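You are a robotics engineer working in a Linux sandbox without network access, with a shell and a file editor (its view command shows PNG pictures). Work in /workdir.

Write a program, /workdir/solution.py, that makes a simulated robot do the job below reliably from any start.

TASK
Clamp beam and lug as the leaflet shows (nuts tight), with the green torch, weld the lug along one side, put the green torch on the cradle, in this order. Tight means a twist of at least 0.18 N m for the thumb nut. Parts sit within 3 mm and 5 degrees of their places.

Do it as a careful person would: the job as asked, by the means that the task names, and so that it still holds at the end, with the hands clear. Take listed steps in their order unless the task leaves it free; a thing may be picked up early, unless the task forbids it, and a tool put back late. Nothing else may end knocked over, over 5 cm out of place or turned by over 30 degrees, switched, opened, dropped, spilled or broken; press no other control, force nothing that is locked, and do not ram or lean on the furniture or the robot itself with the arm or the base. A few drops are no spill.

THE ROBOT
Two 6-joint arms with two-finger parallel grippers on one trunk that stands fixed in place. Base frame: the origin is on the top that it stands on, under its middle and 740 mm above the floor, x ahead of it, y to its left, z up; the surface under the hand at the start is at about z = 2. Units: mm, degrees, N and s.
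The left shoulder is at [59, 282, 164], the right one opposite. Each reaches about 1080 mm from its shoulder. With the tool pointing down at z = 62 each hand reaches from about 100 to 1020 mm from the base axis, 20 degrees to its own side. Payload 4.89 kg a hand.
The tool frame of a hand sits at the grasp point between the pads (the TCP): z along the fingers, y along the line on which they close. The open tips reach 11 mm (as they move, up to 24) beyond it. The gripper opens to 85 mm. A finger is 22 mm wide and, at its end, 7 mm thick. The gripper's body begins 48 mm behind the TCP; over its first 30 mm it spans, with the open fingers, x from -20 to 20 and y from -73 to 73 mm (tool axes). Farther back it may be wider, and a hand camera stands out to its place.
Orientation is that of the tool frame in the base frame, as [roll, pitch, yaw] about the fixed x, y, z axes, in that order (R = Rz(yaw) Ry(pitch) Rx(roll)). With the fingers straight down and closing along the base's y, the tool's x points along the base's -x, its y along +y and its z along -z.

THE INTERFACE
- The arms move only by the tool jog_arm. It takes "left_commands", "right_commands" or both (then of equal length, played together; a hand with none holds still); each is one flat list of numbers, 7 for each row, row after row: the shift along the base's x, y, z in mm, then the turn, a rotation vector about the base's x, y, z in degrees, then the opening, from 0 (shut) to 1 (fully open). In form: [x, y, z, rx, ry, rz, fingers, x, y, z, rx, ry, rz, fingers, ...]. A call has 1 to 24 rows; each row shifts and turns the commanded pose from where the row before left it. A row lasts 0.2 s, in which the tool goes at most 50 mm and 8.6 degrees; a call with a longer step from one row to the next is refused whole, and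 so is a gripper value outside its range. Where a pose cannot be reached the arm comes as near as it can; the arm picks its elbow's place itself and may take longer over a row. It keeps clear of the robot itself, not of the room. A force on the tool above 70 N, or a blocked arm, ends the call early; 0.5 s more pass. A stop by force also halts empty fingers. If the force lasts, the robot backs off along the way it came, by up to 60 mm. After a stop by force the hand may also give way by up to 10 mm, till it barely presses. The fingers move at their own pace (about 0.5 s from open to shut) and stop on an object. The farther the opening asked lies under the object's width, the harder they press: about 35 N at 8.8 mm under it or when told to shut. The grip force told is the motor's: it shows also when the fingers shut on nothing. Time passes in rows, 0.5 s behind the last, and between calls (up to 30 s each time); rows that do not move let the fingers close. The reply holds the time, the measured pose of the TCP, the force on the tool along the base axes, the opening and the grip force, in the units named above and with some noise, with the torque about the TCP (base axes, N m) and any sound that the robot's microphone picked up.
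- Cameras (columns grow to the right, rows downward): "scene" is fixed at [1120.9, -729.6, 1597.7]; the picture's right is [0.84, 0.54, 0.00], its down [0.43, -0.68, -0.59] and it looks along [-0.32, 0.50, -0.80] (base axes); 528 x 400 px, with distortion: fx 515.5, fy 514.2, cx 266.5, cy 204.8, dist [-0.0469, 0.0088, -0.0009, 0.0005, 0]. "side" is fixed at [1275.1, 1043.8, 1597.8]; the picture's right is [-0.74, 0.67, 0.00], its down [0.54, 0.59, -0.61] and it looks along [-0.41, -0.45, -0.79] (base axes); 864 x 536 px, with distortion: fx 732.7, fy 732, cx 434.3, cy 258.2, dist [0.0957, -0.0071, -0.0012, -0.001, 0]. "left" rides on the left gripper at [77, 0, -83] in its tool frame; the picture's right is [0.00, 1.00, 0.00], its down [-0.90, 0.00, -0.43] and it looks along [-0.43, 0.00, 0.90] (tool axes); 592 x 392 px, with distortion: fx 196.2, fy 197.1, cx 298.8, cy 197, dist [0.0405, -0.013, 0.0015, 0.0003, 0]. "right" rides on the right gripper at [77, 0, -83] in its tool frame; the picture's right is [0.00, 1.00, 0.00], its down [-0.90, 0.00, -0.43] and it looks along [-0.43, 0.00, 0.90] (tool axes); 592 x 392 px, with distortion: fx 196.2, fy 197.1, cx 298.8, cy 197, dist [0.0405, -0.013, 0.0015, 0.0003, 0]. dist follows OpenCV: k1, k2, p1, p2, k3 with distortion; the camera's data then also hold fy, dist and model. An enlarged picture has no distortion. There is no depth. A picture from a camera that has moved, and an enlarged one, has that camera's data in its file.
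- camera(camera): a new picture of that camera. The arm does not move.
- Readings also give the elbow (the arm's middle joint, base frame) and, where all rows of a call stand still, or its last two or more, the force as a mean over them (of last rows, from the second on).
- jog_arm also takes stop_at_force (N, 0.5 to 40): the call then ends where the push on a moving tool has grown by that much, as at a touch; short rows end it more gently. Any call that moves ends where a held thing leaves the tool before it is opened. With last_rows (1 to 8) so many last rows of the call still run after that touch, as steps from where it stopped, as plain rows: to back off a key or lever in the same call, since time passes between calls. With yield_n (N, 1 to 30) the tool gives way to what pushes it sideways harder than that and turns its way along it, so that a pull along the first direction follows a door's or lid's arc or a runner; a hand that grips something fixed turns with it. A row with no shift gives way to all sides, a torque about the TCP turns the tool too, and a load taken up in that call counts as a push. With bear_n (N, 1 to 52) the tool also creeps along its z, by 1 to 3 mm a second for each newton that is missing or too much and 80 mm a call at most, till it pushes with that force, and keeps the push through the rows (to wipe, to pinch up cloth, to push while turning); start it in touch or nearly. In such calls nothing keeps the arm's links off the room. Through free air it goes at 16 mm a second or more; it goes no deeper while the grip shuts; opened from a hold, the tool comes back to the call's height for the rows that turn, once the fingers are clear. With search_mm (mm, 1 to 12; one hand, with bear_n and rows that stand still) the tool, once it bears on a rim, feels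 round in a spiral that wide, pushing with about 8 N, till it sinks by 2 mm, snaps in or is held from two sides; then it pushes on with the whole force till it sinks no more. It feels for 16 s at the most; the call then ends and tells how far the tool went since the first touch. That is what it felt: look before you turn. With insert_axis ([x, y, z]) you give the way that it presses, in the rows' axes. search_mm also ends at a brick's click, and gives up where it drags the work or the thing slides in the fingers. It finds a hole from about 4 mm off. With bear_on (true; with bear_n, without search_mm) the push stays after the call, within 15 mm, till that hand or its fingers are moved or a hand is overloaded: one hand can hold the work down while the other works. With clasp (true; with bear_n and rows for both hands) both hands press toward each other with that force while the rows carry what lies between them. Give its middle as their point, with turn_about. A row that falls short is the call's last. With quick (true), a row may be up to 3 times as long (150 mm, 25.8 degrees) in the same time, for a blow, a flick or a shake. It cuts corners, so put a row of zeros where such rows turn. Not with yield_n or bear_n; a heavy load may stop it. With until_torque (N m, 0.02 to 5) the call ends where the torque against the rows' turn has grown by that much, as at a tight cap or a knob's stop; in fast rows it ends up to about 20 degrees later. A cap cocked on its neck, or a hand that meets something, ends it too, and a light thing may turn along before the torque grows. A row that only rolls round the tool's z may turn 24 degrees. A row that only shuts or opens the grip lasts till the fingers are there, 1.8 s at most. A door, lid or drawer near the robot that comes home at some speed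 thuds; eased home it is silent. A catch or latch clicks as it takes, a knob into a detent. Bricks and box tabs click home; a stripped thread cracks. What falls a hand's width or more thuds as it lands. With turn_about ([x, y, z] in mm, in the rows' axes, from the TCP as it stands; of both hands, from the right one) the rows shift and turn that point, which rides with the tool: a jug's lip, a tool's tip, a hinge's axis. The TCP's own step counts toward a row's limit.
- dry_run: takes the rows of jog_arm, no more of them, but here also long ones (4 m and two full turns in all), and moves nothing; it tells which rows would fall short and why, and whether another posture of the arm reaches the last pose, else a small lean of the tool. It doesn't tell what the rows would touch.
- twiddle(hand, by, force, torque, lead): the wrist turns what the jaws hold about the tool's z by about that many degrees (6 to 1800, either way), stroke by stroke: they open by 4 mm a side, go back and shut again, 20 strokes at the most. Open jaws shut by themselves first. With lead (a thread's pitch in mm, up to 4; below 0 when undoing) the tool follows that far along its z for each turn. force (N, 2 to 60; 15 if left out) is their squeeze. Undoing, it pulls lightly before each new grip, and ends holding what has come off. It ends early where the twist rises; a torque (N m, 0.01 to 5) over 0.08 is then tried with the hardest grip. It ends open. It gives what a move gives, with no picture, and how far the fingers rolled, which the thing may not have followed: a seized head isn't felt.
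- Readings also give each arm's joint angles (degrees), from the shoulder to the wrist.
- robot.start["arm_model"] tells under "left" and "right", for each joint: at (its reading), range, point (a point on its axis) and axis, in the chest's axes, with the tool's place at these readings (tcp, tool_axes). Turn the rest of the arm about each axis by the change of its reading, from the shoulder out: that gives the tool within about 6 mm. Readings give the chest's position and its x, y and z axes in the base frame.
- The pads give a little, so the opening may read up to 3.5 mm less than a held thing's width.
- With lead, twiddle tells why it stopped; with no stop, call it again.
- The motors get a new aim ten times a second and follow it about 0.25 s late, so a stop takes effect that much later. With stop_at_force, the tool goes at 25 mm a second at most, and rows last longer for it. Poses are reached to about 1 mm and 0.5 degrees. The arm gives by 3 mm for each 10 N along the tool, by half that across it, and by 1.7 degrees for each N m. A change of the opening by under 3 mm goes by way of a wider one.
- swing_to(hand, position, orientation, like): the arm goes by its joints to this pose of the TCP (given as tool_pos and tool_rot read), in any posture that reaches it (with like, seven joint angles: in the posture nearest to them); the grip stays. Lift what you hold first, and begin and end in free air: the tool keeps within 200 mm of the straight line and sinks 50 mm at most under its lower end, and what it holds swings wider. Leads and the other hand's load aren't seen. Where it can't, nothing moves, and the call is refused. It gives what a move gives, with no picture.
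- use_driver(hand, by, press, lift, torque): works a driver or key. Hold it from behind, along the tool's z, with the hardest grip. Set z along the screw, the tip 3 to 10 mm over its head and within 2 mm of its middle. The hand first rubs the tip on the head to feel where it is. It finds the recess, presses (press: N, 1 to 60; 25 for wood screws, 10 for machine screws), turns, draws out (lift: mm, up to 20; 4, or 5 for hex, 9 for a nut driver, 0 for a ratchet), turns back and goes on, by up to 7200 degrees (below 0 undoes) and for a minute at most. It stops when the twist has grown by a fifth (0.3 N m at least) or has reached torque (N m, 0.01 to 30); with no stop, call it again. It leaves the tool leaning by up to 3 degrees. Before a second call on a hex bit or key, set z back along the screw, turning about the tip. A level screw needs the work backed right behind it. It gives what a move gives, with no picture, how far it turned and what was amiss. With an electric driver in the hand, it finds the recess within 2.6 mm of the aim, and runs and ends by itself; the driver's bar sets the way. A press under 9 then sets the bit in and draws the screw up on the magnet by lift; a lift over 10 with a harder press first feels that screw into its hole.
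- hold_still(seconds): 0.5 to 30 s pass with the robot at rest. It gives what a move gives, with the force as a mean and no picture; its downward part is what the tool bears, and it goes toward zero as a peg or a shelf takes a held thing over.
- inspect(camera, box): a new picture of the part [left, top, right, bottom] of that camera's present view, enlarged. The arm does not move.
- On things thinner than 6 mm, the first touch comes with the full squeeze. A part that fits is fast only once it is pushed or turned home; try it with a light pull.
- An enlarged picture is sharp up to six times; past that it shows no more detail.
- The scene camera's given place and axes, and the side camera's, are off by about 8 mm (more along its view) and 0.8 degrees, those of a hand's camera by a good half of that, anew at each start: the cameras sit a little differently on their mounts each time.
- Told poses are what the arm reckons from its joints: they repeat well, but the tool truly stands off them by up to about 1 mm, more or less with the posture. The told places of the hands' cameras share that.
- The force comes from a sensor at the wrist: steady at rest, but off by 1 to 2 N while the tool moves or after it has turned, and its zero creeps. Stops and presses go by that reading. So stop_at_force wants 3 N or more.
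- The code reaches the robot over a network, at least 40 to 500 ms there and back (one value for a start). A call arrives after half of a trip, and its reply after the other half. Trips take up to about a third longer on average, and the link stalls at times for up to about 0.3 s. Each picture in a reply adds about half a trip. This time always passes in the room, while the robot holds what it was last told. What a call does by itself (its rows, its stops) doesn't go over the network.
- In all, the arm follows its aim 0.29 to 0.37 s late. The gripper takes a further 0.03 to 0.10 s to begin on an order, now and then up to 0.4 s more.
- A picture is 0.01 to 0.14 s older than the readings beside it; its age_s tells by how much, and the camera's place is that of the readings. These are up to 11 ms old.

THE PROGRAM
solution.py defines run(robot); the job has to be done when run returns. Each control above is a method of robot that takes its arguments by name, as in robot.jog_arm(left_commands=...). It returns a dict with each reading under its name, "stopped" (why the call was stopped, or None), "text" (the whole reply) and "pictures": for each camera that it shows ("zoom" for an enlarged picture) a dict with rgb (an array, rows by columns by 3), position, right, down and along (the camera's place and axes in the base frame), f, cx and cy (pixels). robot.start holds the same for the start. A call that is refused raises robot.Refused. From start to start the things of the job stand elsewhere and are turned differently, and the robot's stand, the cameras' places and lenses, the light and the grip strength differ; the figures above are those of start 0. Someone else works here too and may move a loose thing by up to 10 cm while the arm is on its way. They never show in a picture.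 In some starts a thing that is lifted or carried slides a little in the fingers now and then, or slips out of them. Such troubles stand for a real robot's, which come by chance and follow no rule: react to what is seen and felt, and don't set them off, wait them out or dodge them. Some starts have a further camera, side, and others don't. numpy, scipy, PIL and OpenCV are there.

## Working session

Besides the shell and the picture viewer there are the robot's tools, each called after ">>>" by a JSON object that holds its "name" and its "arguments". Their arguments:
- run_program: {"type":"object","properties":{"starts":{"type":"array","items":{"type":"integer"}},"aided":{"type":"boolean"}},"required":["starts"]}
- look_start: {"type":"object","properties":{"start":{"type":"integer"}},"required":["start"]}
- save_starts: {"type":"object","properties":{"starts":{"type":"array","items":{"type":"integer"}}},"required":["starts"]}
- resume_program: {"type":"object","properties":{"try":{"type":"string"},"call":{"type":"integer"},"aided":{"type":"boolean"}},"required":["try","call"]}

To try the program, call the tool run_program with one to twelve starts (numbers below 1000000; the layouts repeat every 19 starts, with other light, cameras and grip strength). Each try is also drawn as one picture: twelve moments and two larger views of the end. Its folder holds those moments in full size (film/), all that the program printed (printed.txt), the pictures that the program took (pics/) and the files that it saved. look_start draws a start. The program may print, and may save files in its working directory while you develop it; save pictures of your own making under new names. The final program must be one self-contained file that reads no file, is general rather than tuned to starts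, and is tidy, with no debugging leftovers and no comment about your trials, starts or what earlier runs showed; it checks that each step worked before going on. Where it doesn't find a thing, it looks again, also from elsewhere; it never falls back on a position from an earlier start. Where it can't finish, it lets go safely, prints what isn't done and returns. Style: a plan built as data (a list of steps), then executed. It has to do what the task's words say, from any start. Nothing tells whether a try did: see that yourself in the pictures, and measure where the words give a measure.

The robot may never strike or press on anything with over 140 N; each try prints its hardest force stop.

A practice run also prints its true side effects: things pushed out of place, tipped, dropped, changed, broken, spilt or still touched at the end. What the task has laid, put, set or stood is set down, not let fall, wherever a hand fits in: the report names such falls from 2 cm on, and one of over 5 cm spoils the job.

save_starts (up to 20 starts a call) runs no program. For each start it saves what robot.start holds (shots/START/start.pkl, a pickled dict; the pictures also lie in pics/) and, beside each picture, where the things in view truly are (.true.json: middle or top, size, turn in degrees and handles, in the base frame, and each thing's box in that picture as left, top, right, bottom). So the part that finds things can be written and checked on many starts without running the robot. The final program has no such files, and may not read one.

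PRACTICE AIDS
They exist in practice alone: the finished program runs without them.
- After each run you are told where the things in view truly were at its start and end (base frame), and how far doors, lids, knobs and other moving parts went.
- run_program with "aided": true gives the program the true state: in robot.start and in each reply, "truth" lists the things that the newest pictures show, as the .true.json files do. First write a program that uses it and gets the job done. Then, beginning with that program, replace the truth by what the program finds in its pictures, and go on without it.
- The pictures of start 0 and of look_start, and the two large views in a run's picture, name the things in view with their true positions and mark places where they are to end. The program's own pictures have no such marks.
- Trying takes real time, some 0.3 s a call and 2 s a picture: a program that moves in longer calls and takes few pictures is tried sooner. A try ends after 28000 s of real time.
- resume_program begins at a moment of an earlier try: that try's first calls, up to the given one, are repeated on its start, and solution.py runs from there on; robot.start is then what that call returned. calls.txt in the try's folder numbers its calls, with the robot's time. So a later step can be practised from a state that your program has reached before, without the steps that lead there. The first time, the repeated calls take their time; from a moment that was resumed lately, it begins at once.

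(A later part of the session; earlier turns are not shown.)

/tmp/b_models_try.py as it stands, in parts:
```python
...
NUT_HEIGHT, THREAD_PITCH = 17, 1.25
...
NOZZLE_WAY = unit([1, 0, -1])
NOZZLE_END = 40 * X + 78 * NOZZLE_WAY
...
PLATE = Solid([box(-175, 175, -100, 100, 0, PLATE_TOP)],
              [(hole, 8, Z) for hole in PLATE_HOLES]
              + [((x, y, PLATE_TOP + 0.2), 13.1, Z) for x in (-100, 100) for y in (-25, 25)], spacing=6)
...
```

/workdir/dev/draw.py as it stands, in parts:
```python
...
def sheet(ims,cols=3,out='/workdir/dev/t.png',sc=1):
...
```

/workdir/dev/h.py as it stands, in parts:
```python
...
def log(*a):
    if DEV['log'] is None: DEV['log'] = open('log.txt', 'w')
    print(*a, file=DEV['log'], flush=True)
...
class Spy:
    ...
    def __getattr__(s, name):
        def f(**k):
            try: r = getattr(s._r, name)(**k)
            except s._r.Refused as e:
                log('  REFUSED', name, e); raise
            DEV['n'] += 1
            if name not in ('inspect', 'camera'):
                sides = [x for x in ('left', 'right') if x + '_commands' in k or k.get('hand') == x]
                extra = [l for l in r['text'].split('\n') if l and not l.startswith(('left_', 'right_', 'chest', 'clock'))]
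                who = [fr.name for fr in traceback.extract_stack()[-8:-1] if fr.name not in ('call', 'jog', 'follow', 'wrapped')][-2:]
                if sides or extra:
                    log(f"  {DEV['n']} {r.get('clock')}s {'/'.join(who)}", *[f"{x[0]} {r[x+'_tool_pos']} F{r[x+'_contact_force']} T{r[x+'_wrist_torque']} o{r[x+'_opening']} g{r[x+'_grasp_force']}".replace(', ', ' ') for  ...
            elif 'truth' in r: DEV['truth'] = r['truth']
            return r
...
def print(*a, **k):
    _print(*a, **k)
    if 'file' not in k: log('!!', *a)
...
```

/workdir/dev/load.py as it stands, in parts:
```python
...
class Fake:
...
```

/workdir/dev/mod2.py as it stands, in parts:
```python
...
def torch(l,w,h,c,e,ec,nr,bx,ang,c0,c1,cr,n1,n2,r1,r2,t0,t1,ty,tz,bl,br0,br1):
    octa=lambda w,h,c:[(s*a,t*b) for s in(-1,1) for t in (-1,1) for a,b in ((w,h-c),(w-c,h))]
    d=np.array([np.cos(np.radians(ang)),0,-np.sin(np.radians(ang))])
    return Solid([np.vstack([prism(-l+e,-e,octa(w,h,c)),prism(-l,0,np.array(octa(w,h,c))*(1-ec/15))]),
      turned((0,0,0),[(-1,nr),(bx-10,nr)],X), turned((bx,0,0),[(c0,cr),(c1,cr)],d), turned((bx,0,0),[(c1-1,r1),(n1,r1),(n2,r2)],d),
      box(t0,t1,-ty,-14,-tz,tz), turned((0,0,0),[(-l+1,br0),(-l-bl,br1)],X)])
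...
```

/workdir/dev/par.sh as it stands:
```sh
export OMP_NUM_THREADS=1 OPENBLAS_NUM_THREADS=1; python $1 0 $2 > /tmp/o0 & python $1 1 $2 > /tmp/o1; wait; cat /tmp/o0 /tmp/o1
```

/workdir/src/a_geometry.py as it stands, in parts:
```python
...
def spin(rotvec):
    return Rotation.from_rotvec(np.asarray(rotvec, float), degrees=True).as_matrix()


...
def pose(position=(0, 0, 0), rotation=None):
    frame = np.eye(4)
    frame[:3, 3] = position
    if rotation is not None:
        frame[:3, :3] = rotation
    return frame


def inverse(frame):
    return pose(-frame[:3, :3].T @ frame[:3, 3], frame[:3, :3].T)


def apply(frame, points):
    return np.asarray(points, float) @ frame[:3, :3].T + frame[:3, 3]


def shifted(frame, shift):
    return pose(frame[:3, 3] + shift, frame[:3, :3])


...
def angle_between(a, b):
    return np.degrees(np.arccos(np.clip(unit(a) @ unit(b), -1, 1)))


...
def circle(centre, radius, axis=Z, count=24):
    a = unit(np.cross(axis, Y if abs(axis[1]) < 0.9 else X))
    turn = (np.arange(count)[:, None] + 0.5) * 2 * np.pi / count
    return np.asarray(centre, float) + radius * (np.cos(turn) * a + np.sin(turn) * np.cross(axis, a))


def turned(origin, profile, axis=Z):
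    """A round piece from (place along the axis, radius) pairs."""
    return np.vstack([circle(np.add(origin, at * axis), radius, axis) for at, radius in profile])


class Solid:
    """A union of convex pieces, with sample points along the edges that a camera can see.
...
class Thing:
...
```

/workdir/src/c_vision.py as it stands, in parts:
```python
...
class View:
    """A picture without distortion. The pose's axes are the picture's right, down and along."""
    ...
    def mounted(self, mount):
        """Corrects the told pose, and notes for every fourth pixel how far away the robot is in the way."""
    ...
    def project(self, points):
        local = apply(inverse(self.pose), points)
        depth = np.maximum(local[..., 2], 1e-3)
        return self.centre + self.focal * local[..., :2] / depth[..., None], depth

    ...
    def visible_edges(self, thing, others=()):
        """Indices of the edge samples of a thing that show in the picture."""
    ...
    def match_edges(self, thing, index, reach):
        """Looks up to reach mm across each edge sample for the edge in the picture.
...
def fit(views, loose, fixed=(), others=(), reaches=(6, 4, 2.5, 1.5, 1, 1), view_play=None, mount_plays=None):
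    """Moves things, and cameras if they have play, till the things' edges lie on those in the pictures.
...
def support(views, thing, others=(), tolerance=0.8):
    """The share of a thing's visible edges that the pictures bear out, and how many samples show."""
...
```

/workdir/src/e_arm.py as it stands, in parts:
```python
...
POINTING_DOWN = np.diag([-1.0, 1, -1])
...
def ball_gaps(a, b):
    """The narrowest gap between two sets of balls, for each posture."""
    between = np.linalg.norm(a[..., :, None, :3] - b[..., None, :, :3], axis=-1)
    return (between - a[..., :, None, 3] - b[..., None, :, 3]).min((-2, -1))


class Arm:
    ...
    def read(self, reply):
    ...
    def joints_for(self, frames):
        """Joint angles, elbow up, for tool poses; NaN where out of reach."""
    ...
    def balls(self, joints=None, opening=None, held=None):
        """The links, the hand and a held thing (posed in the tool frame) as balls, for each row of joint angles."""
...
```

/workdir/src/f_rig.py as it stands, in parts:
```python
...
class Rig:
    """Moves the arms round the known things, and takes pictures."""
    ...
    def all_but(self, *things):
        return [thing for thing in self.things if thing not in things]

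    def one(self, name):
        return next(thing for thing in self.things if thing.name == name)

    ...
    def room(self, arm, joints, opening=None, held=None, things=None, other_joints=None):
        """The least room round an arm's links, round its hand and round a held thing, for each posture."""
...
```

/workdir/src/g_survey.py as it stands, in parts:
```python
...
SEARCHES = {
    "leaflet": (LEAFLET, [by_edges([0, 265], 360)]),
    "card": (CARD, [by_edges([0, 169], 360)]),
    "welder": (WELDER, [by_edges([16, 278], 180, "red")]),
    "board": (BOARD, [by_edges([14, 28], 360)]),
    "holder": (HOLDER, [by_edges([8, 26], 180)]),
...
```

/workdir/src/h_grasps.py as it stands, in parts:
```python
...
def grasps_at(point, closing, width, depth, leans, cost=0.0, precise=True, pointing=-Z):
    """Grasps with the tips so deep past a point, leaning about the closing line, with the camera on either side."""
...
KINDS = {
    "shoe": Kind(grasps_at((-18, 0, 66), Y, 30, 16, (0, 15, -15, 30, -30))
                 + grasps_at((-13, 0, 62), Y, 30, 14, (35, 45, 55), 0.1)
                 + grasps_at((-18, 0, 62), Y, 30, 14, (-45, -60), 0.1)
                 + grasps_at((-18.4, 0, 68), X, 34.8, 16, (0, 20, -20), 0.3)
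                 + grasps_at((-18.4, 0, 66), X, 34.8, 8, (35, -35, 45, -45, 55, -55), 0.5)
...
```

```bash
cd /workdir; grep -vE "^  [0-9]" runs/008_start6/log.txt | sed -n '18,200p' | cut -c1-175 | awk 'NR<16 || NR>26'; echo; grep -A22 "STEP 3" runs/008_start4/log.txt | cut -c1-200
```

```text
STEP 1 stand the first shoe in its ringed holes (call 26, 64s)
 B2 leaflet 0.65/1320 card 0.77/863 beam 0.86/1701 shoe 0.68/1857 shoe 0.69/1628 strap 0.65/1908 strap 0.65/1796 nut 0.84/238 nut 0.86/127 lug 0.68/638 torch 0.65/1712
 PLAN shoe [ 688. -135.   59.] left w30  to [490.5 349.7  42. ] h-90.0 t0.0 cost 0.1 (0.0 0.1) lean 3 0 5s
 M3 shoe True [ 689.7 -138.9   12.2] h-44.0 t3.0 moved [ 0.09 -0.08 -0.03] [ 0.15  0.03 -0.11] sc 0.84/296 ri 0.84/327 le 0.87/314 si 0.87/378
 M4 shoe True [ 689.3 -139.3   63. ] h-43.8 t3.0 moved [ 0.08 -0.17  0.02] [-0.06 -0.01  0.2 ] sc 0.85/262 ri 0.83/231 le 0.81/219 si 0.79/291
 M5 shoe True [490.7 349.7  86. ] h-90.0 t0.5 moved [ 0.23 -0.3   0.28] [-0.28  0.16 -0.01] sc 0.85/230 ri 0.80/310 le 0.82/216 si 0.85/355
 M6 shoe True [490.  350.4  60.6] h-90.1 t0.1 moved [-0.37  0.1  -0.3 ] [ 0.02  0.08 -0.05] sc 0.83/231 ri 0.80/359 le 0.83/216 si 0.84/360
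 M7 shoe True [490.7 349.9  60.7] h-90.1 t0.2 moved [ 0.36  0.36 -0.1 ] [ 0.03 -0.08 -0.05] sc 0.83/232 ri 0.80/360 le 0.82/221 si 0.83/357
 M8 shoe True [490.7 349.6  42.1] h-90.2 t0.0 moved [-0.16 -0.17 -0.18] [-0.19  0.04 -0.05] sc 0.87/327 ri 0.85/376 le 0.91/314 si 0.89/379
STEP 2 stand the second shoe in its ringed holes (call 87, 146s)
 find card True 6 views [201.1 331.5   0. ] h2.7 t0.0 0.76/889 1s
 B9 leaflet 0.65/1300 beam 0.84/1686 shoe 0.67/1957 shoe 0.72/1744 strap 0.65/1908 strap 0.66/1796 nut 0.86/238 nut 0.87/127 lug 0.68/638 torch 0.64/1686 card 0.77/889
 PLAN shoe [681.  28.  59.] left w30  to [490.4 149.7  42. ] h90.0 t0.0 cost 0.2 (0.0 0.1) lean 4 0 2s
 M10 shoe True [682.8  29.   11.7] h30.1 t4.5 moved [-0.02  0.18 -0.1 ] [ 0.    0.08 -0.02] sc 0.87/363 ri 0.80/312 le 0.86/314 si 0.90/329
 M11 shoe True [682.8  29.5  62.5] h30.1 t4.6 moved [-0.14 -0.61 -0.52] [ 0.12  0.17 -0.11] sc 0.86/301 ri 0.75/219 le 0.82/217 si 0.90/242
 PLAN beam [644. 323.  40.] left w46  to [490.4 249.7  52. ] h90.0 t0.0 cost 0.3 (0.1 0.2) lean 0 0 0s
 M19 beam True [643.6 323.2  -0. ] h93.7 t0.0 moved [ 0.08  0.31 -0.29] [-0.06 -0.01  0.01] sc 0.85/332 ri 0.87/308 le 0.82/110 si 0.91/240
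 M20 beam True [644.1 322.7 119.7] h93.6 t0.1 moved [ 0.16 -0.33  0.62] [-0.36  0.01  0.09] sc 0.77/275 ri 0.79/343 le 0.81/103 si 0.86/199
 M21 beam True [490.1 250.7 165.2] h89.9 t0.3 moved [-0.26  0.33  0.49] [-0.07  0.23  0.08] sc 0.76/287 ri 0.78/295 le 0.89/105 si 0.77/305
 M22 beam True [489.8 249.9 140.2] h90.4 t0.3 moved [-0.04  0.23 -0.03] [ 0.01 -0.   -0.  ] sc 0.74/284 ri 0.81/296 le 0.74/106 si 0.76/302
 M23 beam True [490.3 249.7  52.1] h89.8 t0.2 moved [-0.47  0.09 -0.5 ] [ 0.04  0.11 -0.05] sc 0.78/257 ri 0.89/258 le 0.81/110 si 0.76/249
STEP 4 put the first strap on its stud (call 218, 293s)
 B24 leaflet 0.65/1302 shoe 0.71/1695 shoe 0.71/1308 strap 0.66/1764 strap 0.65/1796 nut 0.85/238 nut 0.86/127 lug 0.68/638 torch 0.63/1686 card 0.77/889 beam 0.81/1396
 PLAN strap [403.   0.  24.] left w41  to [490.4 129.7 132. ] h90.0 t0.0 cost 0.5 (0.0 0.4) lean 0 10 4s
 M25 strap True [407.8  43.7  12.6] h-96.1 t9.8 moved [-0.11 -0.    0.06] [ 0.02 -0.25  0.02] sc 0.87/141 ri 0.86/364 le 0.90/302 si 0.90/361
 M26 strap True [407.6  43.8  67.2] h-96.1 t9.8 moved [-0.16 -0.47  0.47] [-0.09 -0.15 -0.04] sc 0.65/121 ri 0.84/332 le 0.83/178 si 0.90/328
 M27 strap True [490.1 129.4 180.1] h89.8 t0.5 moved [ 0.04 -0.37 -0.45] [-0.07  0.24  0.12] sc 0.87/331 ri 0.74/132 le 0.86/182
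 M28 strap True [490.2 129.3 154.9] h89.8 t0.5 moved [ 0.04  0.08 -0.11] [-0.08 -0.15 -0.03] sc 0.88/329 ri 0.80/141 le 0.86/179
 M29 strap True [490.7 129.6 132.5] h90.3 t0.1 moved [-0.24 -0.22  0.05] [-0.01 -0.   -0.09] sc 0.88/343 ri 0.84/223 le 0.90/284 si 0.81/215
STEP 5 put the second strap on its stud (call 270, 357s)
 B30 leaflet 0.65/1302 shoe 0.69/1402 shoe 0.71/1308 strap 0.72/1928 strap 0.65/1796 nut 0.86/238 nut 0.88/127 lug 0.69/638 torch 0.63/1686 card 0.77/889 beam 0.80/1241
 PLAN strap [ 544. -112.   48.] left w41  to [490.5 369.7 132. ] h-90.0 t0.0 cost 1.0 (0.7 0.3) lean 0 0 2s
 M31 strap True [ 504.3 -120.4   28.3] h12.1 t0.2 moved [-0.07  0.01 -0.1 ] [0.13 0.19 0.22] sc 0.87/359 ri 0.76/126 le 0.89/300 si 0.95/318
 M32 strap True [ 504.  -120.2   83.5] h12.3 t0.4 moved [ 0.65 -0.18  0.67] [ 0.04 -0.41  0.16] sc 0.87/307 le 0.79/165 si 0.93/267
 M33 strap True [491.2 369.1 180.2] h-90.0 t0.6 moved [ 0.61 -0.79 -0.17] [-0.14 -0.03  0.08] sc 0.73/113 ri 0.87/266 le 0.81/167 si 0.90/325
 M34 strap True [491.  369.6 154.6] h-90.0 t0.2 moved [-0.13  0.35 -0.  ] [0.   0.05 0.01] sc 0.74/101 ri 0.87/321 le 0.81/166 si 0.91/327
 M35 strap True [490.7 369.3 132.4] h-90.0 t0.1 moved [-0.   -0.15 -0.11] [ 0.09 -0.24 -0.06] sc 0.75/260 ri 0.88/337 le 0.90/281 si 0.92/338
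STEP 6 screw the first nut tight (call 323, 423s)
 B36 leaflet 0.64/1306 shoe 0.69/1402 shoe 0.67/1059 strap 0.72/1927 strap 0.69/1729 nut 0.87/238 nut 0.87/127 lug 0.68/638 torch 0.63/1668 card 0.77/889 beam 0.81/1123
 PLAN nut [661. 480.   8.] left w29  to [490.5 369.7 147. ] h10.0 t0.0 cost 0.6 (0.6 0.0) lean 0 0 1s
 M37 nut True [661.6 481.2  -0.7] h16.0 t0.0 moved [ 0.47  0.82 -0.73] [ 0. -0.  0.] sc 0.64/59 ri 0.65/63 le 0.82/57 si 0.75/59
 M38 nut True [661.8 482.   40.4] h-4.7 t5.4 moved [0.31 0.62 1.4 ] [  4.93   1.2  -20.79] sc 0.43/28 ri 0.41/37 le 0.68/45
 M39 nut True [490.5 367.6 180.5] h-10.4 t8.4 moved [-0.2  -1.09  0.25] [ -6.41  -5.53 -20.4 ] sc 0.63/44 le 0.68/50 si 0.42/16
 M40 nut True [490.9 370.  154.4] h10.1 t0.1 moved [ 0.36 -0.66 -0.73] [ 0.  0. -0.] sc 0.64/45 ri 0.60/44 le 0.59/48 si 0.63/31
 M41 nut True [489.9 370.  154.7] h10.1 t0.2 moved [ 0.01 -0.04  0.01] [ 0.  0. -0.] sc 0.65/43 ri 0.67/43 le 0.60/48 si 0.61/32
 M42 nut True [491.  369.4 155.4] h10.1 t0.3 moved [0.08 0.18 0.01] [ 0.  0. -0.] sc 0.60/43 ri 0.64/45 le 0.59/47 si 0.55/32
 M43 nut True [490.1 369.7 155.1] h10.3 t0.3 moved [-0.12 -0.02 -0.16] [ 0.  0. -0.] sc 0.62/43 ri 0.66/43 le 0.58/48 si 0.61/33
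 M44 nut True [490.7 369.9 140.1] h10.0 t0.0 moved [0.21 0.17 0.12] [0. 0. 0.] sc 0.59/60 ri 0.58/56 le 0.67/57 si 0.70/54
STEP 7 screw the second nut tight (call 401, 634s)
 find card True 6 views [223.3 333.8   0. ] h7.7 t0.0 0.75/981 1s
 B45 leaflet 0.65/1280 shoe 0.69/1402 shoe 0.76/817 strap 0.72/1928 strap 0.64/1620 nut 0.83/287 nut 0.87/127 lug 0.67/638 torch 0.63/1646 beam 0.77/1114 card 0.76/981
 PLAN nut [563. 450.   8.] left w29  to [490.4 129.7 147. ] h-10.0 t0.0 cost 0.6 (0.6 0.0) lean 0 0 0s
 M46 nut True [563.4 450.3  -0.5] h96.0 t0.0 moved [ 0.17  0.05 -0.49] [-0. -0.  0.] sc 0.78/59 le 0.82/51
 M47 nut True [564.6 450.5  40. ] h96.2 t0.2 moved [ 0.84 -0.13  0.51] [ 0. -0. -0.] sc 0.72/44 le 0.71/52 si 0.73/48
 M48 nut True [491.5 130.3 181.3] h-1.6 t3.0 moved [0.95 0.94 1.39] [-2.44  1.42  8.51] ri 0.34/17 le 0.64/47 si 0.47/27
 M49 nut True [490.7 129.2 154.5] h-14.8 t1.5 moved [ 0.2  -0.73 -0.45] [-1.43  0.59 -4.7 ] sc 0.49/18 le 0.62/51 si 0.51/34
 M50 nut True [490.2 130.2 154.4] h-18.1 t2.3 moved [ 0.03  0.04 -0.46] [-1.95 -1.54 -7.75] le 0.74/46 si 0.55/32
 M51 nut True [489.7 129.5 154.7] h-10.0 t0.3 moved [-0.5   0.13  0.  ] [ 0.  0. -0.] ri 0.52/26 le 0.68/46 si 0.51/25
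 M52 nut True [488.3 129.2 156.5] h-58.2 t5.1 moved [-1.62 -0.66  1.37] [  0.69   4.81 -48.04] ri 0.41/27 le 0.66/49
 M53 nut True [491.3 132.2 153.8] h18.6 t5.1 moved [ 1.42  2.02 -1.32] [ 4.47 -2.69 28.64] sc 0.65/50 ri 0.56/27 le 0.55/50 si 0.43/18
!! screw the second nut tight: the nut does not keep its place in the fingers
 M54 nut True [563.3 448.9  31.6] h95.7 t0.1 moved [ 0.2  -1.27 -0.74] [ 0. -0. -0.] sc 0.53/33 le 0.76/50 si 0.69/42
 M55 nut True [565.2 448.7   7.2] h120.5 t4.7 moved [ 1.43 -0.93 -0.22] [-2.91 -3.89 24.34] sc 0.60/31 le 0.60/38
 M56 nut True [562.6 451.5   8.2] h93.2 t3.5 moved [-1.01  0.55  0.27] [ 0.92  3.53 -2.59] sc 0.62/45 le 0.72/35
 M57 nut True [563.2 450.3   7.3] h96.3 t0.5 moved [-0.2  -0.01 -0.03] [ 0. -0.  0.] sc 0.62/43 le 0.63/33
 find nut True 6 views [563.9 450.6  -0.3] h99.0 t0.1 0.87/127 0s
 B58 leaflet 0.64/1278 shoe 0.69/1402 shoe 0.76/817 strap 0.72/1928 strap 0.64/1620 nut 0.82/287 lug 0.68/638 torch 0.63/1646 beam 0.79/1115 card 0.76/975 nut 0.87/127
 PLAN nut [564. 451.   8.] left w29  to [490.4 129.7 147. ] h-10.0 t0.0 cost 0.7 (0.7 0.0) lean 0 0 0s
 M59 nut True [564.3 450.6  -0.5] h99.0 t0.1 moved [ 0.41 -0.   -0.22] [-0.  0.  0.] sc 0.74/59 le 0.82/51
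 M60 nut True [565.  450.8  39.6] h99.3 t0.5 moved [0.8  0.52 0.13] [-0. -0. -0.] sc 0.69/43 le 0.73/49 si 0.73/45
 M61 nut True [490.8 130.6 181.3] h-10.1 t0.2 moved [0.32 0.83 1.28] [-0.  0.  0.] ri 0.40/19 le 0.73/52 si 0.54/25
 M62 nut True [490.4 129.9 154.2] h14.0 t3.6 moved [ 0.32 -0.36 -0.49] [-3.13  2.05 24.11] le 0.67/52 si 0.58/27
 M63 nut True [491.3 128.9 155.4] h-39.1 t2.4 moved [ 0.77 -0.88  0.64] [  2.41  -0.78 -29.08] le 0.70/51 si 0.66/43
 M64 nut True [489.9 129.6 155.9] h-5.6 t3.8 moved [-0.77 -0.12  0.53] [-3.31 -0.63  4.69] ri 0.48/22 le 0.70/50 si 0.50/24
 M65 nut True [490.8 129.8 153.8] h-43.6 t3.6 moved [ 0.29  0.3  -0.22] [  2.23   2.95 -33.6 ] le 0.59/52 si 0.53/30
 M66 nut True [490.4 128.6 154. ] h-10.0 t0.5 moved [ 0.14 -0.81 -0.58] [0. 0. 0.] sc 0.53/40 ri 0.62/42 le 0.69/50
!! screw the second nut tight: the nut does not keep its place in the fingers
!! Not done: screw the second nut tight; set the lug into the forks
 M67 nut True [565.2 449.2  31.9] h98.8 t0.2 moved [ 0.42 -1.51 -0.84] [-0. -0. -0.] sc 0.49/26 le 0.63/53 si 0.69/42
 M68 nut True [562.8 451.7   5.4] h51.5 t1.0 moved [-1.43  1.04 -1.96] [ -0.31   1.2  -47.63] le 0.70/47
 M69 nut True [566.6 454.1  10.8] h154.1 t5.5 moved [2.76 1.55 3.48] [-1.53 -5.66 55.39] sc 0.46/18 le 0.56/48
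!! ent call last):
  File "solution.py", line 1598, in run
    try: _run(Spy(robot))
         ~~~~^^^^^^^^^^^^
  File "solution.py", line 1489, in run
    free_hands(rig)
    ~~~~~~~~~~^^^^^
  File "solution.py", line 1465, in free_hands
    lower(rig, arm, arm.held_from, KINDS[arm.held.name].lead_in)
    ~~~~~^^^^^^^^^^^^^^^^^^^^^^^^^^^^^^^^^^^^^^^^^^^^^^^^^^^^^^^
  File "solution.py", line 1377, in lower
    line_up(rig, arm, shifted(hover, aside))
    ~~~~~~~^^^^^^^^^^^^^^^^^^^^^^^^^^^^^^^^^
  File "solution.py", line 1364, in line_up
    rig.settle(arm, place @ inverse(arm.grip))
    ~~~~~~~~~~^^^^^^^^^^^^^^^^^^^^^^^^^^^^^^^^
  File "solution.py", line 898, in settle
    self.move(arm, goal, 0.3)
    ~~~~~~~~~^^^^^^^^^^^^^^^^
  File "solution.py", line 894, in move
    raise Trouble(f"the {arm.side} arm did not arrive ({stopped})")
<run_path>.Trouble: the left arm did not arrive (None)

END call 587 880s

STEP 3 lay the beam into the shoes (call 148, 229s)
  149 273.6s park/travel l [319.6 277.3 448.4] F[2.2 -1.1 0.8] T[0.15 0.4 -0.01] o48.4 g0.1 left joints allow a turn about the tool's z of: [170.0, -170.0]
 find card True 6 views [197. 232.   0.] h-3.2 t0.0 0.82/919 0s
 B16 leaflet 0.69/1285 beam 0.84/1891 shoe 0.70/2136 shoe 0.75/1790 strap 0.70/2029 strap 0.65/1621 nut 0.84/177 nut 0.82/297 lug 0.69/638 torch 0.67/1702 card 0.82/919
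 PLAN beam [686.  88.  40.] left w46  to [489.9 149.2  52. ] h89.9 t0.0 cost 0.2 (0.0 0.2) lean 0 0 0s
  156 279.7s take/set_fingers l [319.7 277.2 448.3] F[2.3 -0.5 1.2] T[0.08 0.41 -0.03] o64.4 g0.2 left joints allow a turn about the tool's z of: [170.0, -170.0]
  157 283.9s take/travel l [686.0 87.2 152.8] F[-1.6 0.8 1.0] T[-0.13 -0.23 0.0] o64.4 g0.1 left joints allow a turn about the tool's z of: [110.0, -240.0]
 M17 beam True [686.2  87.4  -0.3] h97.3 t0.1 moved [ 0.14 -0.02 -0.55] [ 0.07 -0.06 -0.05] sc 0.79/316 ri 0.86/296 le 0.75/112 si 0.76/327
  163 289.7s settle/move l [686.1 87.9 151.8] F[-1.6 0.4 0.8] T[-0.04 -0.24 -0.01] o64.4 g0.0 left joints allow a turn about the tool's z of: [110.0, -240.0]
  164 291.4s settle/move l [686.1 87.8 151.8] F[-1.1 0.6 0.7] T[-0.09 -0.17 -0.01] o64.4 g0.0 left joints allow a turn about the tool's z of: [110.0, -240.0]
  165 293.1s settle/move l [687.3 87.6 151.5] F[-1.3 0.6 0.9] T[-0.08 -0.22 -0.01] o64.4 g0.1 left joints allow a turn about the tool's z of: [110.0, -240.0]
  166 294.8s settle/move l [685.7 86.9 153.0] F[-1.3 0.7 1.1] T[-0.09 -0.21 -0.02] o64.4 g0.0 left joints allow a turn about the tool's z of: [110.0, -240.0]
  167 299.8s take/feel_to l [685.8 86.5 82.1] F[0.8 -0.1 0.1] T[0.01 0.12 0.0] o64.4 g0.0 left joints allow a turn about the tool's z of: [110.0, -240.0]
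  168 302.2s take/set_fingers l [685.9 86.5 82.6] F[0.0 -0.6 0.4] T[0.29 0.04 0.12] o45.6 g42.5 left joints allow a turn about the tool's z of: [110.0, -240.0]
  169 307.3s take/move l [685.8 86.9 202.2] F[0.2 0.1 -12.0] T[-0.04 0.03 -0.02] o46.0 g42.8 left joints allow a turn about the tool's z of: [110.0, -240.0]
 M18 beam True [685.3  87.5 113.1] h97.3 t0.5 moved [-0.24  0.95 -6.91] [-0.08  0.25 -0.22] sc 0.80/268 ri 0.80/179 le 0.73/104 si 0.81/285
  175 315.1s lower/travel l [500.7 145.0 257.1] F[-0.2 0.3 0.1] T[-0.05 -0.04 0.0] o0.0 g31.4 left joints allow a turn about the tool's z of: [100.0, -240.0] heard: thud stopped in row 11 (left hand):
!! lay the beam into the shoes: the beam slipped out of the fingers
  176 319.9s park/travel l [319.2 276.9 448.5] F[3.3 -1.3 0.3] T[0.18 0.53 0.01] o0.0 g31.7 left joints allow a turn about the tool's z of: [170.0, -170.0]
 find beam True 6 views [657.5  80.4  22.2] h102.2 t90.0 0.73/2025 4s
 B19 leaflet 0.69/1270 shoe 0.69/2136 shoe 0.76/1790 strap 0.70/2029 strap 0.66/1636 nut 0.86/236 nut 0.79/261 lug 0.69/638 torch 0.69/1695 card 0.83/919 beam 0.73/2025
!! lay the beam into the shoes: no hand can take the beam as it lies
!! Not done: lay the beam into the shoes; put the first strap on its stud; put the second strap on its stud; screw the first nut tight; screw the second nut tight; set the lug into the forks
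```

```bash
cd /workdir && sed -i "s/not l.startswith(('left_', 'right_', 'chest', 'clock'))/not l.startswith(('left_', 'right_', 'chest', 'clock', 'left joints', 'right joints'))/" dev/h.py; cat > dev/lg.sh <<'E'
# lg.sh run from to
sed -E 's/(left|right) joints allow[^]]*\]//g' /workdir/runs/$1/log.txt | sed -n "/$2/,/$3/p" | cut -c1-${4:-190}
E
sh dev/lg.sh 008_start6 " M5 " " M8 " 130; sh dev/lg.sh 008_start6 " M22 " " M23 " 250 | grep -v " M";  sh dev/lg.sh 008_start6 " M28 " " M29 " 250 | grep -v " M"; sh dev/lg.sh 008_start6 " M43 " " M44 " 400| grep -v " M"; grep " 175 " runs/008_start4/log.txt | cut -c150-
```

```text
 M5 shoe True [490.7 349.7  86. ] h-90.0 t0.5 moved [ 0.23 -0.3   0.28] [-0.28  0.16 -0.01] sc 0.85/230 ri 0.80/310 le 0.82/216 si
  58 125.9s settle/move l [490.5 367.4 135.3] F[0.0 -1.3 -2.6] T[0.24 -0.01 0.01] o30.0 g31.6 
  59 127.3s settle/move l [490.5 367.5 135.3] F[-0.2 -1.3 -2.5] T[0.22 -0.04 0.01] o30.0 g31.7 
  60 128.8s settle/move l [489.9 368.5 134.8] F[0.3 -0.9 -2.1] T[0.16 0.02 0.0] o30.0 g31.4 
  61 130.2s settle/move l [489.9 368.5 134.8] F[0.2 -1.0 -2.5] T[0.18 0.02 0.0] o30.0 g31.8 
 M6 shoe True [490.  350.4  60.6] h-90.1 t0.1 moved [-0.37  0.1  -0.3 ] [ 0.02  0.08 -0.05] sc 0.83/231 ri 0.80/359 le 0.83/216 si
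  67 134.3s settle/move l [490.4 367.3 134.5] F[0.3 -0.7 -2.2] T[0.14 0.03 0.0] o30.0 g31.8 
  68 135.7s settle/move l [490.7 368.2 135.4] F[-0.1 -1.0 -2.8] T[0.18 -0.03 0.01] o30.0 g31.8 
  69 137.1s settle/move l [489.4 368.6 135.1] F[-0.1 -1.1 -2.5] T[0.19 -0.02 0.01] o30.0 g31.3 
  70 138.5s settle/move l [490.4 368.1 134.9] F[-0.4 -1.3 -2.3] T[0.24 -0.08 0.01] o30.0 g31.8 
 M7 shoe True [490.7 349.9  60.7] h-90.1 t0.2 moved [ 0.36  0.36 -0.1 ] [ 0.03 -0.08 -0.05] sc 0.83/232 ri 0.80/360 le 0.82/221 si
  76 142.9s settle/move l [490.5 367.5 131.7] F[-0.1 -1.1 -2.6] T[0.2 -0.03 -0.01] o30.0 g31.9 
  77 144.3s settle/move l [490.4 367.4 131.6] F[-0.2 -1.1 -2.4] T[0.22 -0.05 0.0] o30.0 g31.9 
  78 145.7s settle/move l [489.5 367.8 131.1] F[0.4 -1.0 -2.3] T[0.2 0.03 0.02] o30.0 g31.2 
  79 147.1s settle/move l [489.4 367.8 131.1] F[-0.1 -1.1 -1.9] T[0.2 -0.03 0.02] o30.0 g32.0 
  80 150.7s lower/feel_to l [490.4 367.5 116.6] F[0.2 -0.6 -2.4] T[-0.04 0.04 0.02] o30.0 g31.7  stopped in row 13 (left hand): th
  81 151.9s let_go/set_fingers l [490.4 367.5 116.6] F[0.0 -0.3 -0.7] T[0.05 -0.02 0.0] o48.4 g0.1 
  82 154.6s let_go/withdraw l [490.5 367.1 186.5] F[-0.2 0.0 -0.7] T[-0.01 -0.03 -0.02] o48.4 g0.1 
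 M8 shoe True [490.7 349.6  42.1] h-90.2 t0.0 moved [-0.16 -0.17 -0.18] [-0.19  0.04 -0.05] sc 0.87/327 ri 0.85/376 le 0.91/314 si
  205 296.8s settle/move l [490.7 249.3 217.5] F[-0.5 0.3 -11.3] T[-0.05 -0.08 0.0] o45.6 g31.2 
  206 298.2s settle/move l [490.7 249.2 217.6] F[-0.6 -0.1 -11.7] T[0.01 -0.08 0.0] o45.6 g31.3 
  207 299.6s settle/move l [489.9 249.7 217.9] F[0.0 0.0 -12.1] T[-0.02 0.01 0.0] o45.6 g31.8 
  208 301.0s settle/move l [489.7 249.7 218.2] F[0.6 -0.1 -11.5] T[0.0 0.1 0.01] o45.6 g31.1 
  209 306.1s lower/feel_to l [490.0 249.4 189.3] F[-0.1 0.1 -11.5] T[-0.01 0.0 0.0] o45.6 g31.4 
  210 311.1s lower/feel_to l [489.7 249.0 160.9] F[0.2 -0.3 -12.0] T[0.03 0.02 0.0] o45.6 g31.6 
  211 316.1s lower/feel_to l [490.5 249.0 134.4] F[0.6 0.0 -7.8] T[0.19 0.08 -0.06] o45.6 g31.2 
  212 317.7s let_go/set_fingers l [490.3 249.1 134.5] F[-0.1 -0.4 -0.1] T[0.06 -0.01 0.0] o64.4 g0.0 
  213 320.3s let_go/withdraw l [489.8 248.2 202.4] F[0.1 0.0 -0.9] T[0.0 0.02 -0.01] o64.4 g0.1 
  259 382.5s settle/move l [490.1 127.6 169.3] F[-1.8 2.4 -6.1] T[-0.41 -0.2 -0.08] o40.8 g31.8 
  260 383.9s settle/move l [489.9 126.7 168.9] F[-1.4 2.6 -6.8] T[-0.43 -0.12 -0.08] o40.8 g31.4 
  261 385.4s settle/move l [489.8 126.7 169.4] F[-0.9 2.5 -6.6] T[-0.41 -0.06 -0.06] o40.8 g31.5 
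  262 386.8s settle/move l [489.7 126.7 168.9] F[-1.4 2.3 -6.4] T[-0.39 -0.14 -0.07] o40.8 g31.3 
  263 390.8s lower/feel_to l [490.6 127.0 150.6] F[-0.5 0.8 3.8] T[-0.08 0.02 -0.01] o40.8 g31.6 
  264 392.4s let_go/set_fingers l [490.6 126.9 150.7] F[-0.5 -0.2 0.0] T[0.03 -0.06 -0.01] o59.1 g0.0 
  265 395.0s let_go/withdraw l [489.7 115.6 216.9] F[-0.4 0.3 -0.4] T[-0.05 -0.05 -0.01] o59.1 g0.0 
  388 539.6s settle/move l [491.4 370.4 179.4] F[-0.4 1.0 -1.8] T[-0.17 -0.02 0.0] o28.3 g32.2 
  389 541.0s settle/move l [491.6 370.0 178.2] F[0.3 0.4 -1.4] T[-0.1 0.07 0.0] o28.3 g32.2 
  390 542.4s settle/move l [492.9 371.0 179.1] F[0.5 0.1 -1.7] T[-0.04 0.09 0.01] o28.3 g31.8 
  391 543.8s settle/move l [491.4 370.1 179.6] F[0.4 0.5 -1.7] T[-0.1 0.08 0.0] o28.3 g32.3 
  392 546.0s lower/feel_to l [491.8 370.3 174.5] F[-2.3 0.6 5.3] T[-0.25 -0.21 -0.02] o28.9 g31.9 
  393 611.4s fit_part/screw_on l [491.2 370.0 169.4] F[0.7 -2.6 4.4] T[0.49 -0.03 0.0] o43.2 g0.0 fingers rolled: 1090.0 strokes: 7
  394 670.9s fit_part/screw_on l [490.5 369.8 165.7] F[0.3 -1.3 1.5] T[0.22 0.02 -0.01] o43.2 g0.1 fingers rolled: 612.0 strokes: 6 stopped: the twist at the wrist rose to the torque asked for
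  395 672.5s let_go/set_fingers l [490.5 369.8 165.6] F[-0.3 -1.2 1.4] T[0.21 -0.06 0.0] o47.2 g0.0 
  396 675.1s let_go/withdraw l [494.3 368.6 235.9] F[0.0 -0.5 0.7] T[0.12 -0.02 0.0] o47.2 g0.0 
 -240.0] heard: thud stopped in row 11 (left hand): the held thing left the tool; the commanded pose is now the measured one
```

```bash
cd /workdir && cat >> dev/load.py <<'E'
def restore(run,s):
    rig=Rig(Fake(pickle.load(open(f'/workdir/runs/{run}/first.pkl','rb'))))
    rig.mounts,rig.homes=s['mounts'],s['homes']
    rig.things=[Thing(n,PLATE if n=='plate' else SEARCHES[n][0],p) for n,p in s['things']]
    rig.fitted,rig.lost=[[rig.things[k] for k in s[key]] for key in ('fitted','lost')]
    for side,a in rig.arms.items():
        h,a.grip,a.held_width,a.held_from,a.asked_opening,a.way_out,a.pose,a.opening=s['arms'][side]
        a.held=None if h is None else rig.things[h]; a.joints=a.joints_for(a.pose)[0]; a.aim=a.pose
    return rig
def unpack(rig,packed):
    return [View(e['camera'],dict(e['picture'],rgb=cv2.imdecode(e['jpg'],1)),e['balls']).mounted(rig.mounts[e['camera']]) for e in packed]
def moment(run,k):
    d=pickle.load(open(f'/workdir/runs/{run}/m{k:03d}.pkl','rb'))
    rig=restore(run,d['state']); return rig,unpack(rig,d['views']),rig.things[d['index']],d
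def bench(run,k,key='state'):
    d=pickle.load(open(f'/workdir/runs/{run}/b{k:03d}.pkl','rb'))
    rig=restore(run,d[key]); return rig,unpack(rig,d['views'])
def state(run,k): return restore(run,pickle.load(open(f'/workdir/runs/{run}/state{k}.pkl','rb')))
def crop(v,things,others,centre,radius,H=300,label=''):
    p,dep=v.project(centre); r=radius*v.focal/dep; sc=H/2/r
    M=np.array([[sc,0,H*0.755-sc*p[0]],[0,sc,H/2-sc*p[1]]])
    im=cv2.warpAffine(v.rgb[...,::-1].copy(),M,(int(H*1.51),H),flags=cv2.INTER_CUBIC)
    for t in things:
        i=v.visible_edges(t,[*things,*others])
        if not len(i): continue
        px,_=v.project(apply(t.pose,t.solid.points[i])); _,_,m,c,ps=v.match_edges(t,i,0.8)
        for q,ok in zip(px@M[:,:2].T+M[:,2],(np.abs(m)<np.maximum(0.8,1.1*ps))&(c>0.25)):
            cv2.circle(im,tuple((q*16).round().astype(int)),16,((0,255,0) if t is things[0] else (255,255,0)) if ok else (0,0,255),-1,cv2.LINE_AA,4)
    cv2.putText(im,label+' '+v.camera,(4,14),0,0.5,(255,0,255),1)
    return im
E
cat > dev/m.py <<'E'
"""m.py run k [k ...]: draws measurements"""
exec(open('/workdir/dev/load.py').read())
ims=[]
for k in sys.argv[2:]:
    rig,views,t,d=moment(sys.argv[1],int(k)); t.pose=d['after']
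    for v,p in zip(views,d['poses']):
        v.pose=p; ims.append(crop(v,[t,*[f for f in rig.fitted if f is not t]],rig.things,t.middle,t.solid.radius+5,250,k))
sheet(ims,4)
E
python dev/m.py 008_start6 41 49 44
```

```text
(no output)
```

View /workdir/dev/t.png

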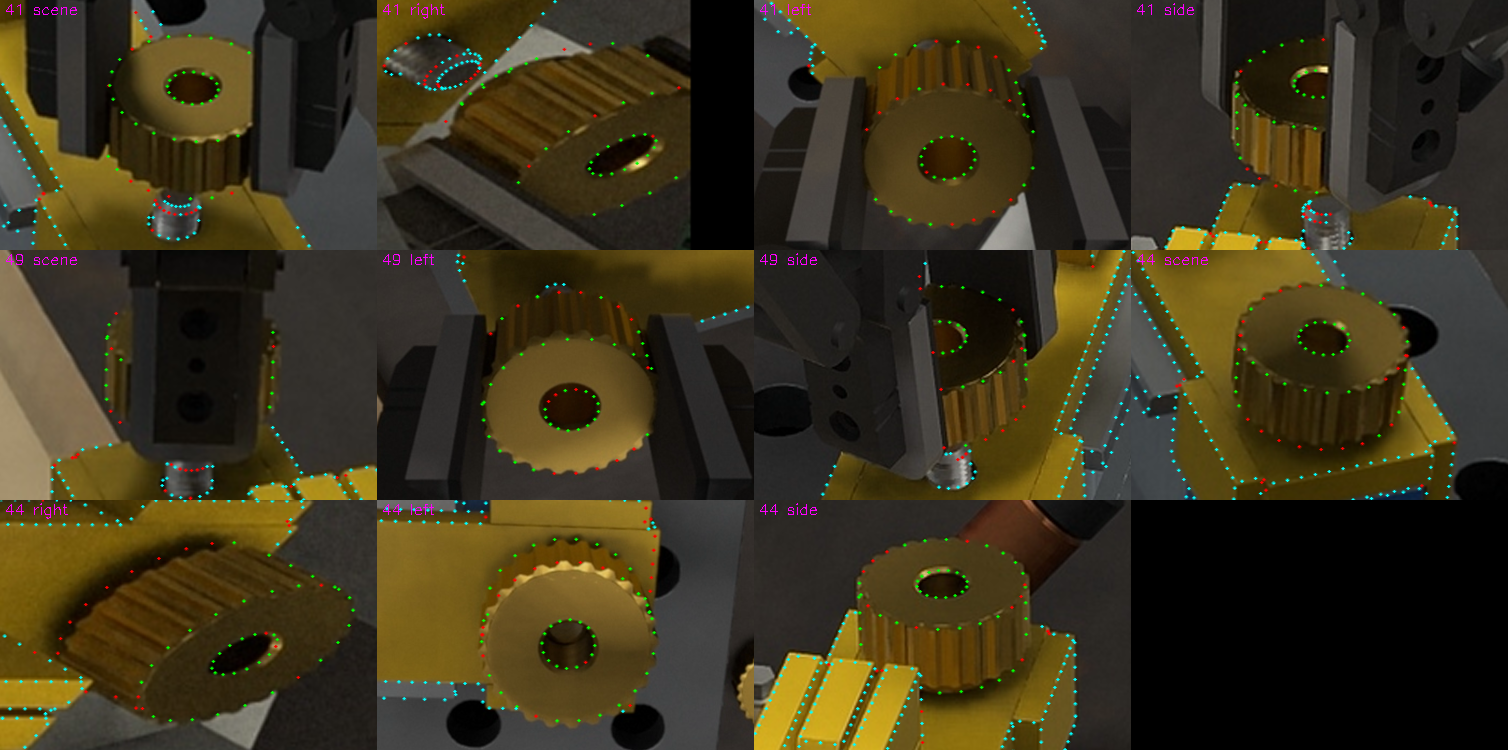

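```bash
cd /workdir && cat > /tmp/c.py <<'E'
exec(open('/workdir/dev/load.py').read())
ms=[moment('008_start6',k) for k in (37,38,39,40,41,44,46,47,48,51,59,60,61)]
def trial(R,rh,n,blur,hub=8,z0=4):
    S=Solid([turned(0 * Z, [(z0, R), (NUT_HEIGHT, R)]), turned(0 * Z, [(0, hub), (5, hub)])],[(NUT_HEIGHT * Z, rh, Z)]*n+[(0 * Z, 4.4, -Z)], spacing=3)
    out=[]
    for rig,views,t,d in ms:
        for v,p in zip(views,d['poses']):
            v.pose=p; ps=v.project(t.middle)[1]/v.focal
            v.tone=cv2.GaussianBlur(np.sqrt(v.rgb.astype(np.float32) + 12) * 16, (0, 0), max(0.8,blur/ps))
        a=rig.arms['left']; p0=d['after'].copy(); p0[:3,:3]=a.pose[:3,:3]@POINTING_DOWN if a.held else np.eye(3)
        o=rig.all_but(t); n1=Thing('nut',S,p0)
        fit(views,{n1:(3,3,3,.01,.01,.01)},(),o,(2.5,2,1.5,1,1)); s1=support(views,n1,o)[0]; s2=support(views,n1,o,1.2)[0]
        e=(inverse(a.pose)@n1.pose)[:3,3] if a.held else n1.pose[:3,3]*np.nan
        z=n1.pose[2,3]
        fit(views,{n1:(3,3,3,3,3,.01)},(),o,(2.5,2,1.5,1,1))
        out.append([s1,s2,angle_between(n1.pose[:3,2],p0[:3,2]),*e,z if z<5 else np.nan])
    out=np.array(out); print(R,rh,n,blur,hub,z0,np.nanmean(out,0),'min',out[:,:2].min(0),'tilt max',out[:,2].max().round(1),'sd',np.nanstd(out[:,3:6],0))
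for a in [(14.5,4.4,1,0),(14,4.4,1,0),(14,4.5,2,0),(13.7,4.5,2,0),(14,4.5,2,0.3),(14,4.5,2,0,7),(14,4.5,2,0,9),(14,4.5,2,0,8,3),(14,4.5,2,0,8,4.9),(14.2,4.7,2,0)][int(sys.argv[1])::2]: trial(*a)
E
sh dev/par.sh /tmp/c.py
```

```text
14.5 4.4 1 0 8 4 [ 0.73  0.81  2.02  0.01 -0.15 27.84 -0.89] min [0.61 0.69] tilt max 4.3 sd [0.63 0.51 0.76]
14 4.5 2 0 8 4 [ 0.77  0.84  1.95  0.15 -0.26 27.56 -0.81] min [0.59 0.75] tilt max 3.9 sd [0.83 0.31 0.73]
14 4.5 2 0.3 8 4 [ 0.76  0.83  2.04  0.12 -0.15 27.55 -0.84] min [0.58 0.75] tilt max 3.6 sd [0.81 0.39 0.71]
14 4.5 2 0 9 4 [ 0.77  0.84  1.86  0.15 -0.29 27.54 -0.8 ] min [0.61 0.75] tilt max 3.7 sd [0.83 0.3  0.72]
14 4.5 2 0 8 4.9 [ 0.78  0.84  1.84  0.23 -0.29 27.65 -0.86] min [0.57 0.73] tilt max 3.0 sd [0.74 0.27 0.7 ]
14 4.4 1 0 8 4 [ 0.72  0.8   1.59  0.08 -0.18 27.6  -0.79] min [0.55 0.69] tilt max 3.5 sd [0.8  0.35 0.73]
13.7 4.5 2 0 8 4 [ 0.77  0.82  2.21  0.16 -0.01 27.64 -0.85] min [0.67 0.74] tilt max 4.1 sd [0.89 0.42 0.66]
14 4.5 2 0 7 4 [ 0.77  0.84  1.96  0.16 -0.25 27.58 -0.81] min [0.59 0.74] tilt max 3.8 sd [0.84 0.31 0.72]
14 4.5 2 0 8 3 [ 0.75  0.83  1.66  0.13 -0.17 27.61 -0.91] min [0.59 0.73] tilt max 3.1 sd [0.87 0.38 0.7 ]
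14.2 4.7 2 0 8 4 [ 0.8   0.86  1.79  0.23 -0.18 27.49 -0.43] min [0.66 0.76] tilt max 3.5 sd [0.68 0.38 0.53]
```

```bash
cd /workdir && cat > /tmp/c.py <<'E'
exec(open('/workdir/dev/load.py').read())
rig=state('008_start6',7)
plate=rig.one('plate'); rig.one('lug').pose=plate.pose@KINDS['lug'].seat
L,R=rig.arms['left'],rig.arms['right']; torch=rig.one('torch')
rot=spin(180*Z)
for off in (0,-100):
  for t in rig.things:
    if t.name not in('leaflet',) and off: t.pose=shifted(t.pose,off*Y)
  for ll,rl in ((0,35),(-10,30),(-15,25),(-20,25),(-25,20),(-30,15),(-30,20),(-35,10)):
    out=[]
    for along in (-33,33):
        torch.pose=pose(np.array([493,250+off+along,132])-rot@(NOZZLE_END+12.5*NOZZLE_WAY),rot)
        a=torch.pose@grasps_at((-88,0,0),Y,30.2,12,(ll,))[0].pose; b=torch.pose@grasps_at((-37,0,0),Y,30.2,9,(rl,))[1].pose
        ja,jb=L.joints_for(a),R.joints_for(b)
        A,B=L.balls(ja,30),R.balls(jb,50)
        out.append([ball_gaps(A[:,:35],B)[0],ball_gaps(A[:,35:],B[:,35:])[0],*rig.room(R,jb,50,None,rig.all_but(torch),ja)[:2,0],*rig.room(L,ja,30,None,rig.all_but(torch),jb)[:2,0]])
    print(off,ll,rl,ja[0].round(),jb[0].round(),np.min(out,0).round())
E
python /tmp/c.py
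```

```text
0 0 35 [   0.   21.   86.  107.   90. -180.] [ 49.  52.  48. 124. 116.  44.] [ 4. 29. -6.  2. -6. 40.]
0 -10 30 [   0.   26.   76.   92.   90. -180.] [ 48.  53.  43. 117. 112.  44.] [30. 28. 20. 13. 20. 40.]
0 -15 25 [   0.   29.   70.   85.   90. -180.] [ 47.  54.  38. 109. 108.  45.] [32. 27. 19. 23. 22. 40.]
0 -20 25 [   0.   33.   65.   78.   90. -180.] [ 47.  54.  38. 109. 108.  45.] [50. 26. 19. 23. 40. 40.]
0 -25 20 [   0.   36.   59.   71.   90. -180.] [ 46.  57.  31. 102. 104.  45.] [45. 25.  6. 35. 35. 40.]
0 -30 15 [   0.   40.   53.   63.   90. -180.] [ 45.  60.  22.  93. 101.  44.] [ 42.  24. -13.  40.  32.  40.]
0 -30 20 [   0.   40.   53.   63.   90. -180.] [ 46.  57.  31. 102. 104.  45.] [43. 24.  6. 35. 33. 40.]
0 -35 10 [   0.   44.   46.   56.   90. -180.] [44. nan nan nan 97. 44.] [nan nan nan nan nan 40.]
-100 0 35 [   9.   24.   80.  105.   90. -171.] [ 44.  39.  71. 136. 114.  39.] [ 7. 29. -3.  2. -3. 40.]
-100 -10 30 [   9.   30.   70.   90.   89. -172.] [ 43.  39.  67. 129. 110.  39.] [32. 28. 22. 13. 22. 40.]
-100 -15 25 [   8.   33.   65.   83.   88. -172.] [ 42.  40.  63. 123. 106.  39.] [34. 27. 24. 23. 24. 40.]
-100 -20 25 [   8.   37.   59.   75.   87. -172.] [ 42.  40.  63. 123. 106.  39.] [56. 26. 40. 23. 40. 40.]
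-100 -25 20 [   8.   40.   52.   68.   87. -173.] [ 41.  41.  59. 116. 103.  39.] [58. 25. 40. 35. 40. 40.]
-100 -30 15 [   8.   45.   46.   60.   86. -173.] [ 40.  43.  54. 109. 100.  39.] [60. 24. 40. 40. 34. 40.]
-100 -30 20 [   8.   45.   46.   60.   86. -173.] [ 41.  41.  59. 116. 103.  39.] [77. 24. 40. 35. 34. 40.]
-100 -35 10 [   8.   49.   38.   52.   86. -174.] [ 39.  45.  49. 102.  96.  39.] [61. 24. 30. 40. 23. 40.]
```

```bash
cd /workdir && sed -i 's/(ll,))\[0\]/(ll,))[1]/; s/for ll,rl in .*:/for ll,rl in ((-25,30),(-30,25),(-30,28),(-35,25),(-38,22),(-40,25)):/' /tmp/c.py && python /tmp/c.py
```

```text
0 -25 30 [ 0. 36. 59. 71. 90.  0.] [ 48.  53.  43. 117. 112.  44.] [53. 20. 10. 13. 10. 40.]
0 -30 25 [ 0. 40. 53. 63. 90.  0.] [ 47.  54.  38. 109. 108.  45.] [46. 22. 12. 23. 12. 40.]
0 -30 28 [ 0. 40. 53. 63. 90.  0.] [ 48.  53.  41. 114. 110.  44.] [47. 24. 18. 17. 18. 40.]
0 -35 25 [ 0. 44. 46. 56. 90.  0.] [ 47.  54.  38. 109. 108.  45.] [37. 24. 19. 23. 23. 40.]
0 -38 22 [ 0. 47. 42. 51. 90.  0.] [ 47.  56.  34. 105. 106.  45.] [24. 24. 12. 30. 14. 40.]
0 -40 25 [ 0. 49. 39. 48. 90.  0.] [ 47.  54.  38. 109. 108.  45.] [ 9. 24. -1. 23. -1. 40.]
-100 -25 30 [ 8. 40. 52. 68. 87.  7.] [ 43.  39.  67. 129. 110.  39.] [87. 20. 10. 13. 10. 40.]
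-100 -30 25 [ 8. 45. 46. 60. 86.  7.] [ 42.  40.  63. 123. 106.  39.] [78. 22. 12. 23. 12. 40.]
-100 -30 28 [ 8. 45. 46. 60. 86.  7.] [ 43.  40.  66. 127. 109.  39.] [74. 24. 18. 17. 18. 40.]
-100 -35 25 [ 8. 49. 38. 52. 86.  6.] [ 42.  40.  63. 123. 106.  39.] [52. 24. 23. 23. 23. 40.]
-100 -38 22 [ 7. 52. 33. 47. 85.  6.] [ 42.  41.  61. 119. 104.  39.] [45. 24. 24. 30. 14. 40.]
-100 -40 25 [ 7. 54. 29. 44. 85.  6.] [ 42.  40.  63. 123. 106.  39.] [29. 24. 19. 23.  7. 40.]
```

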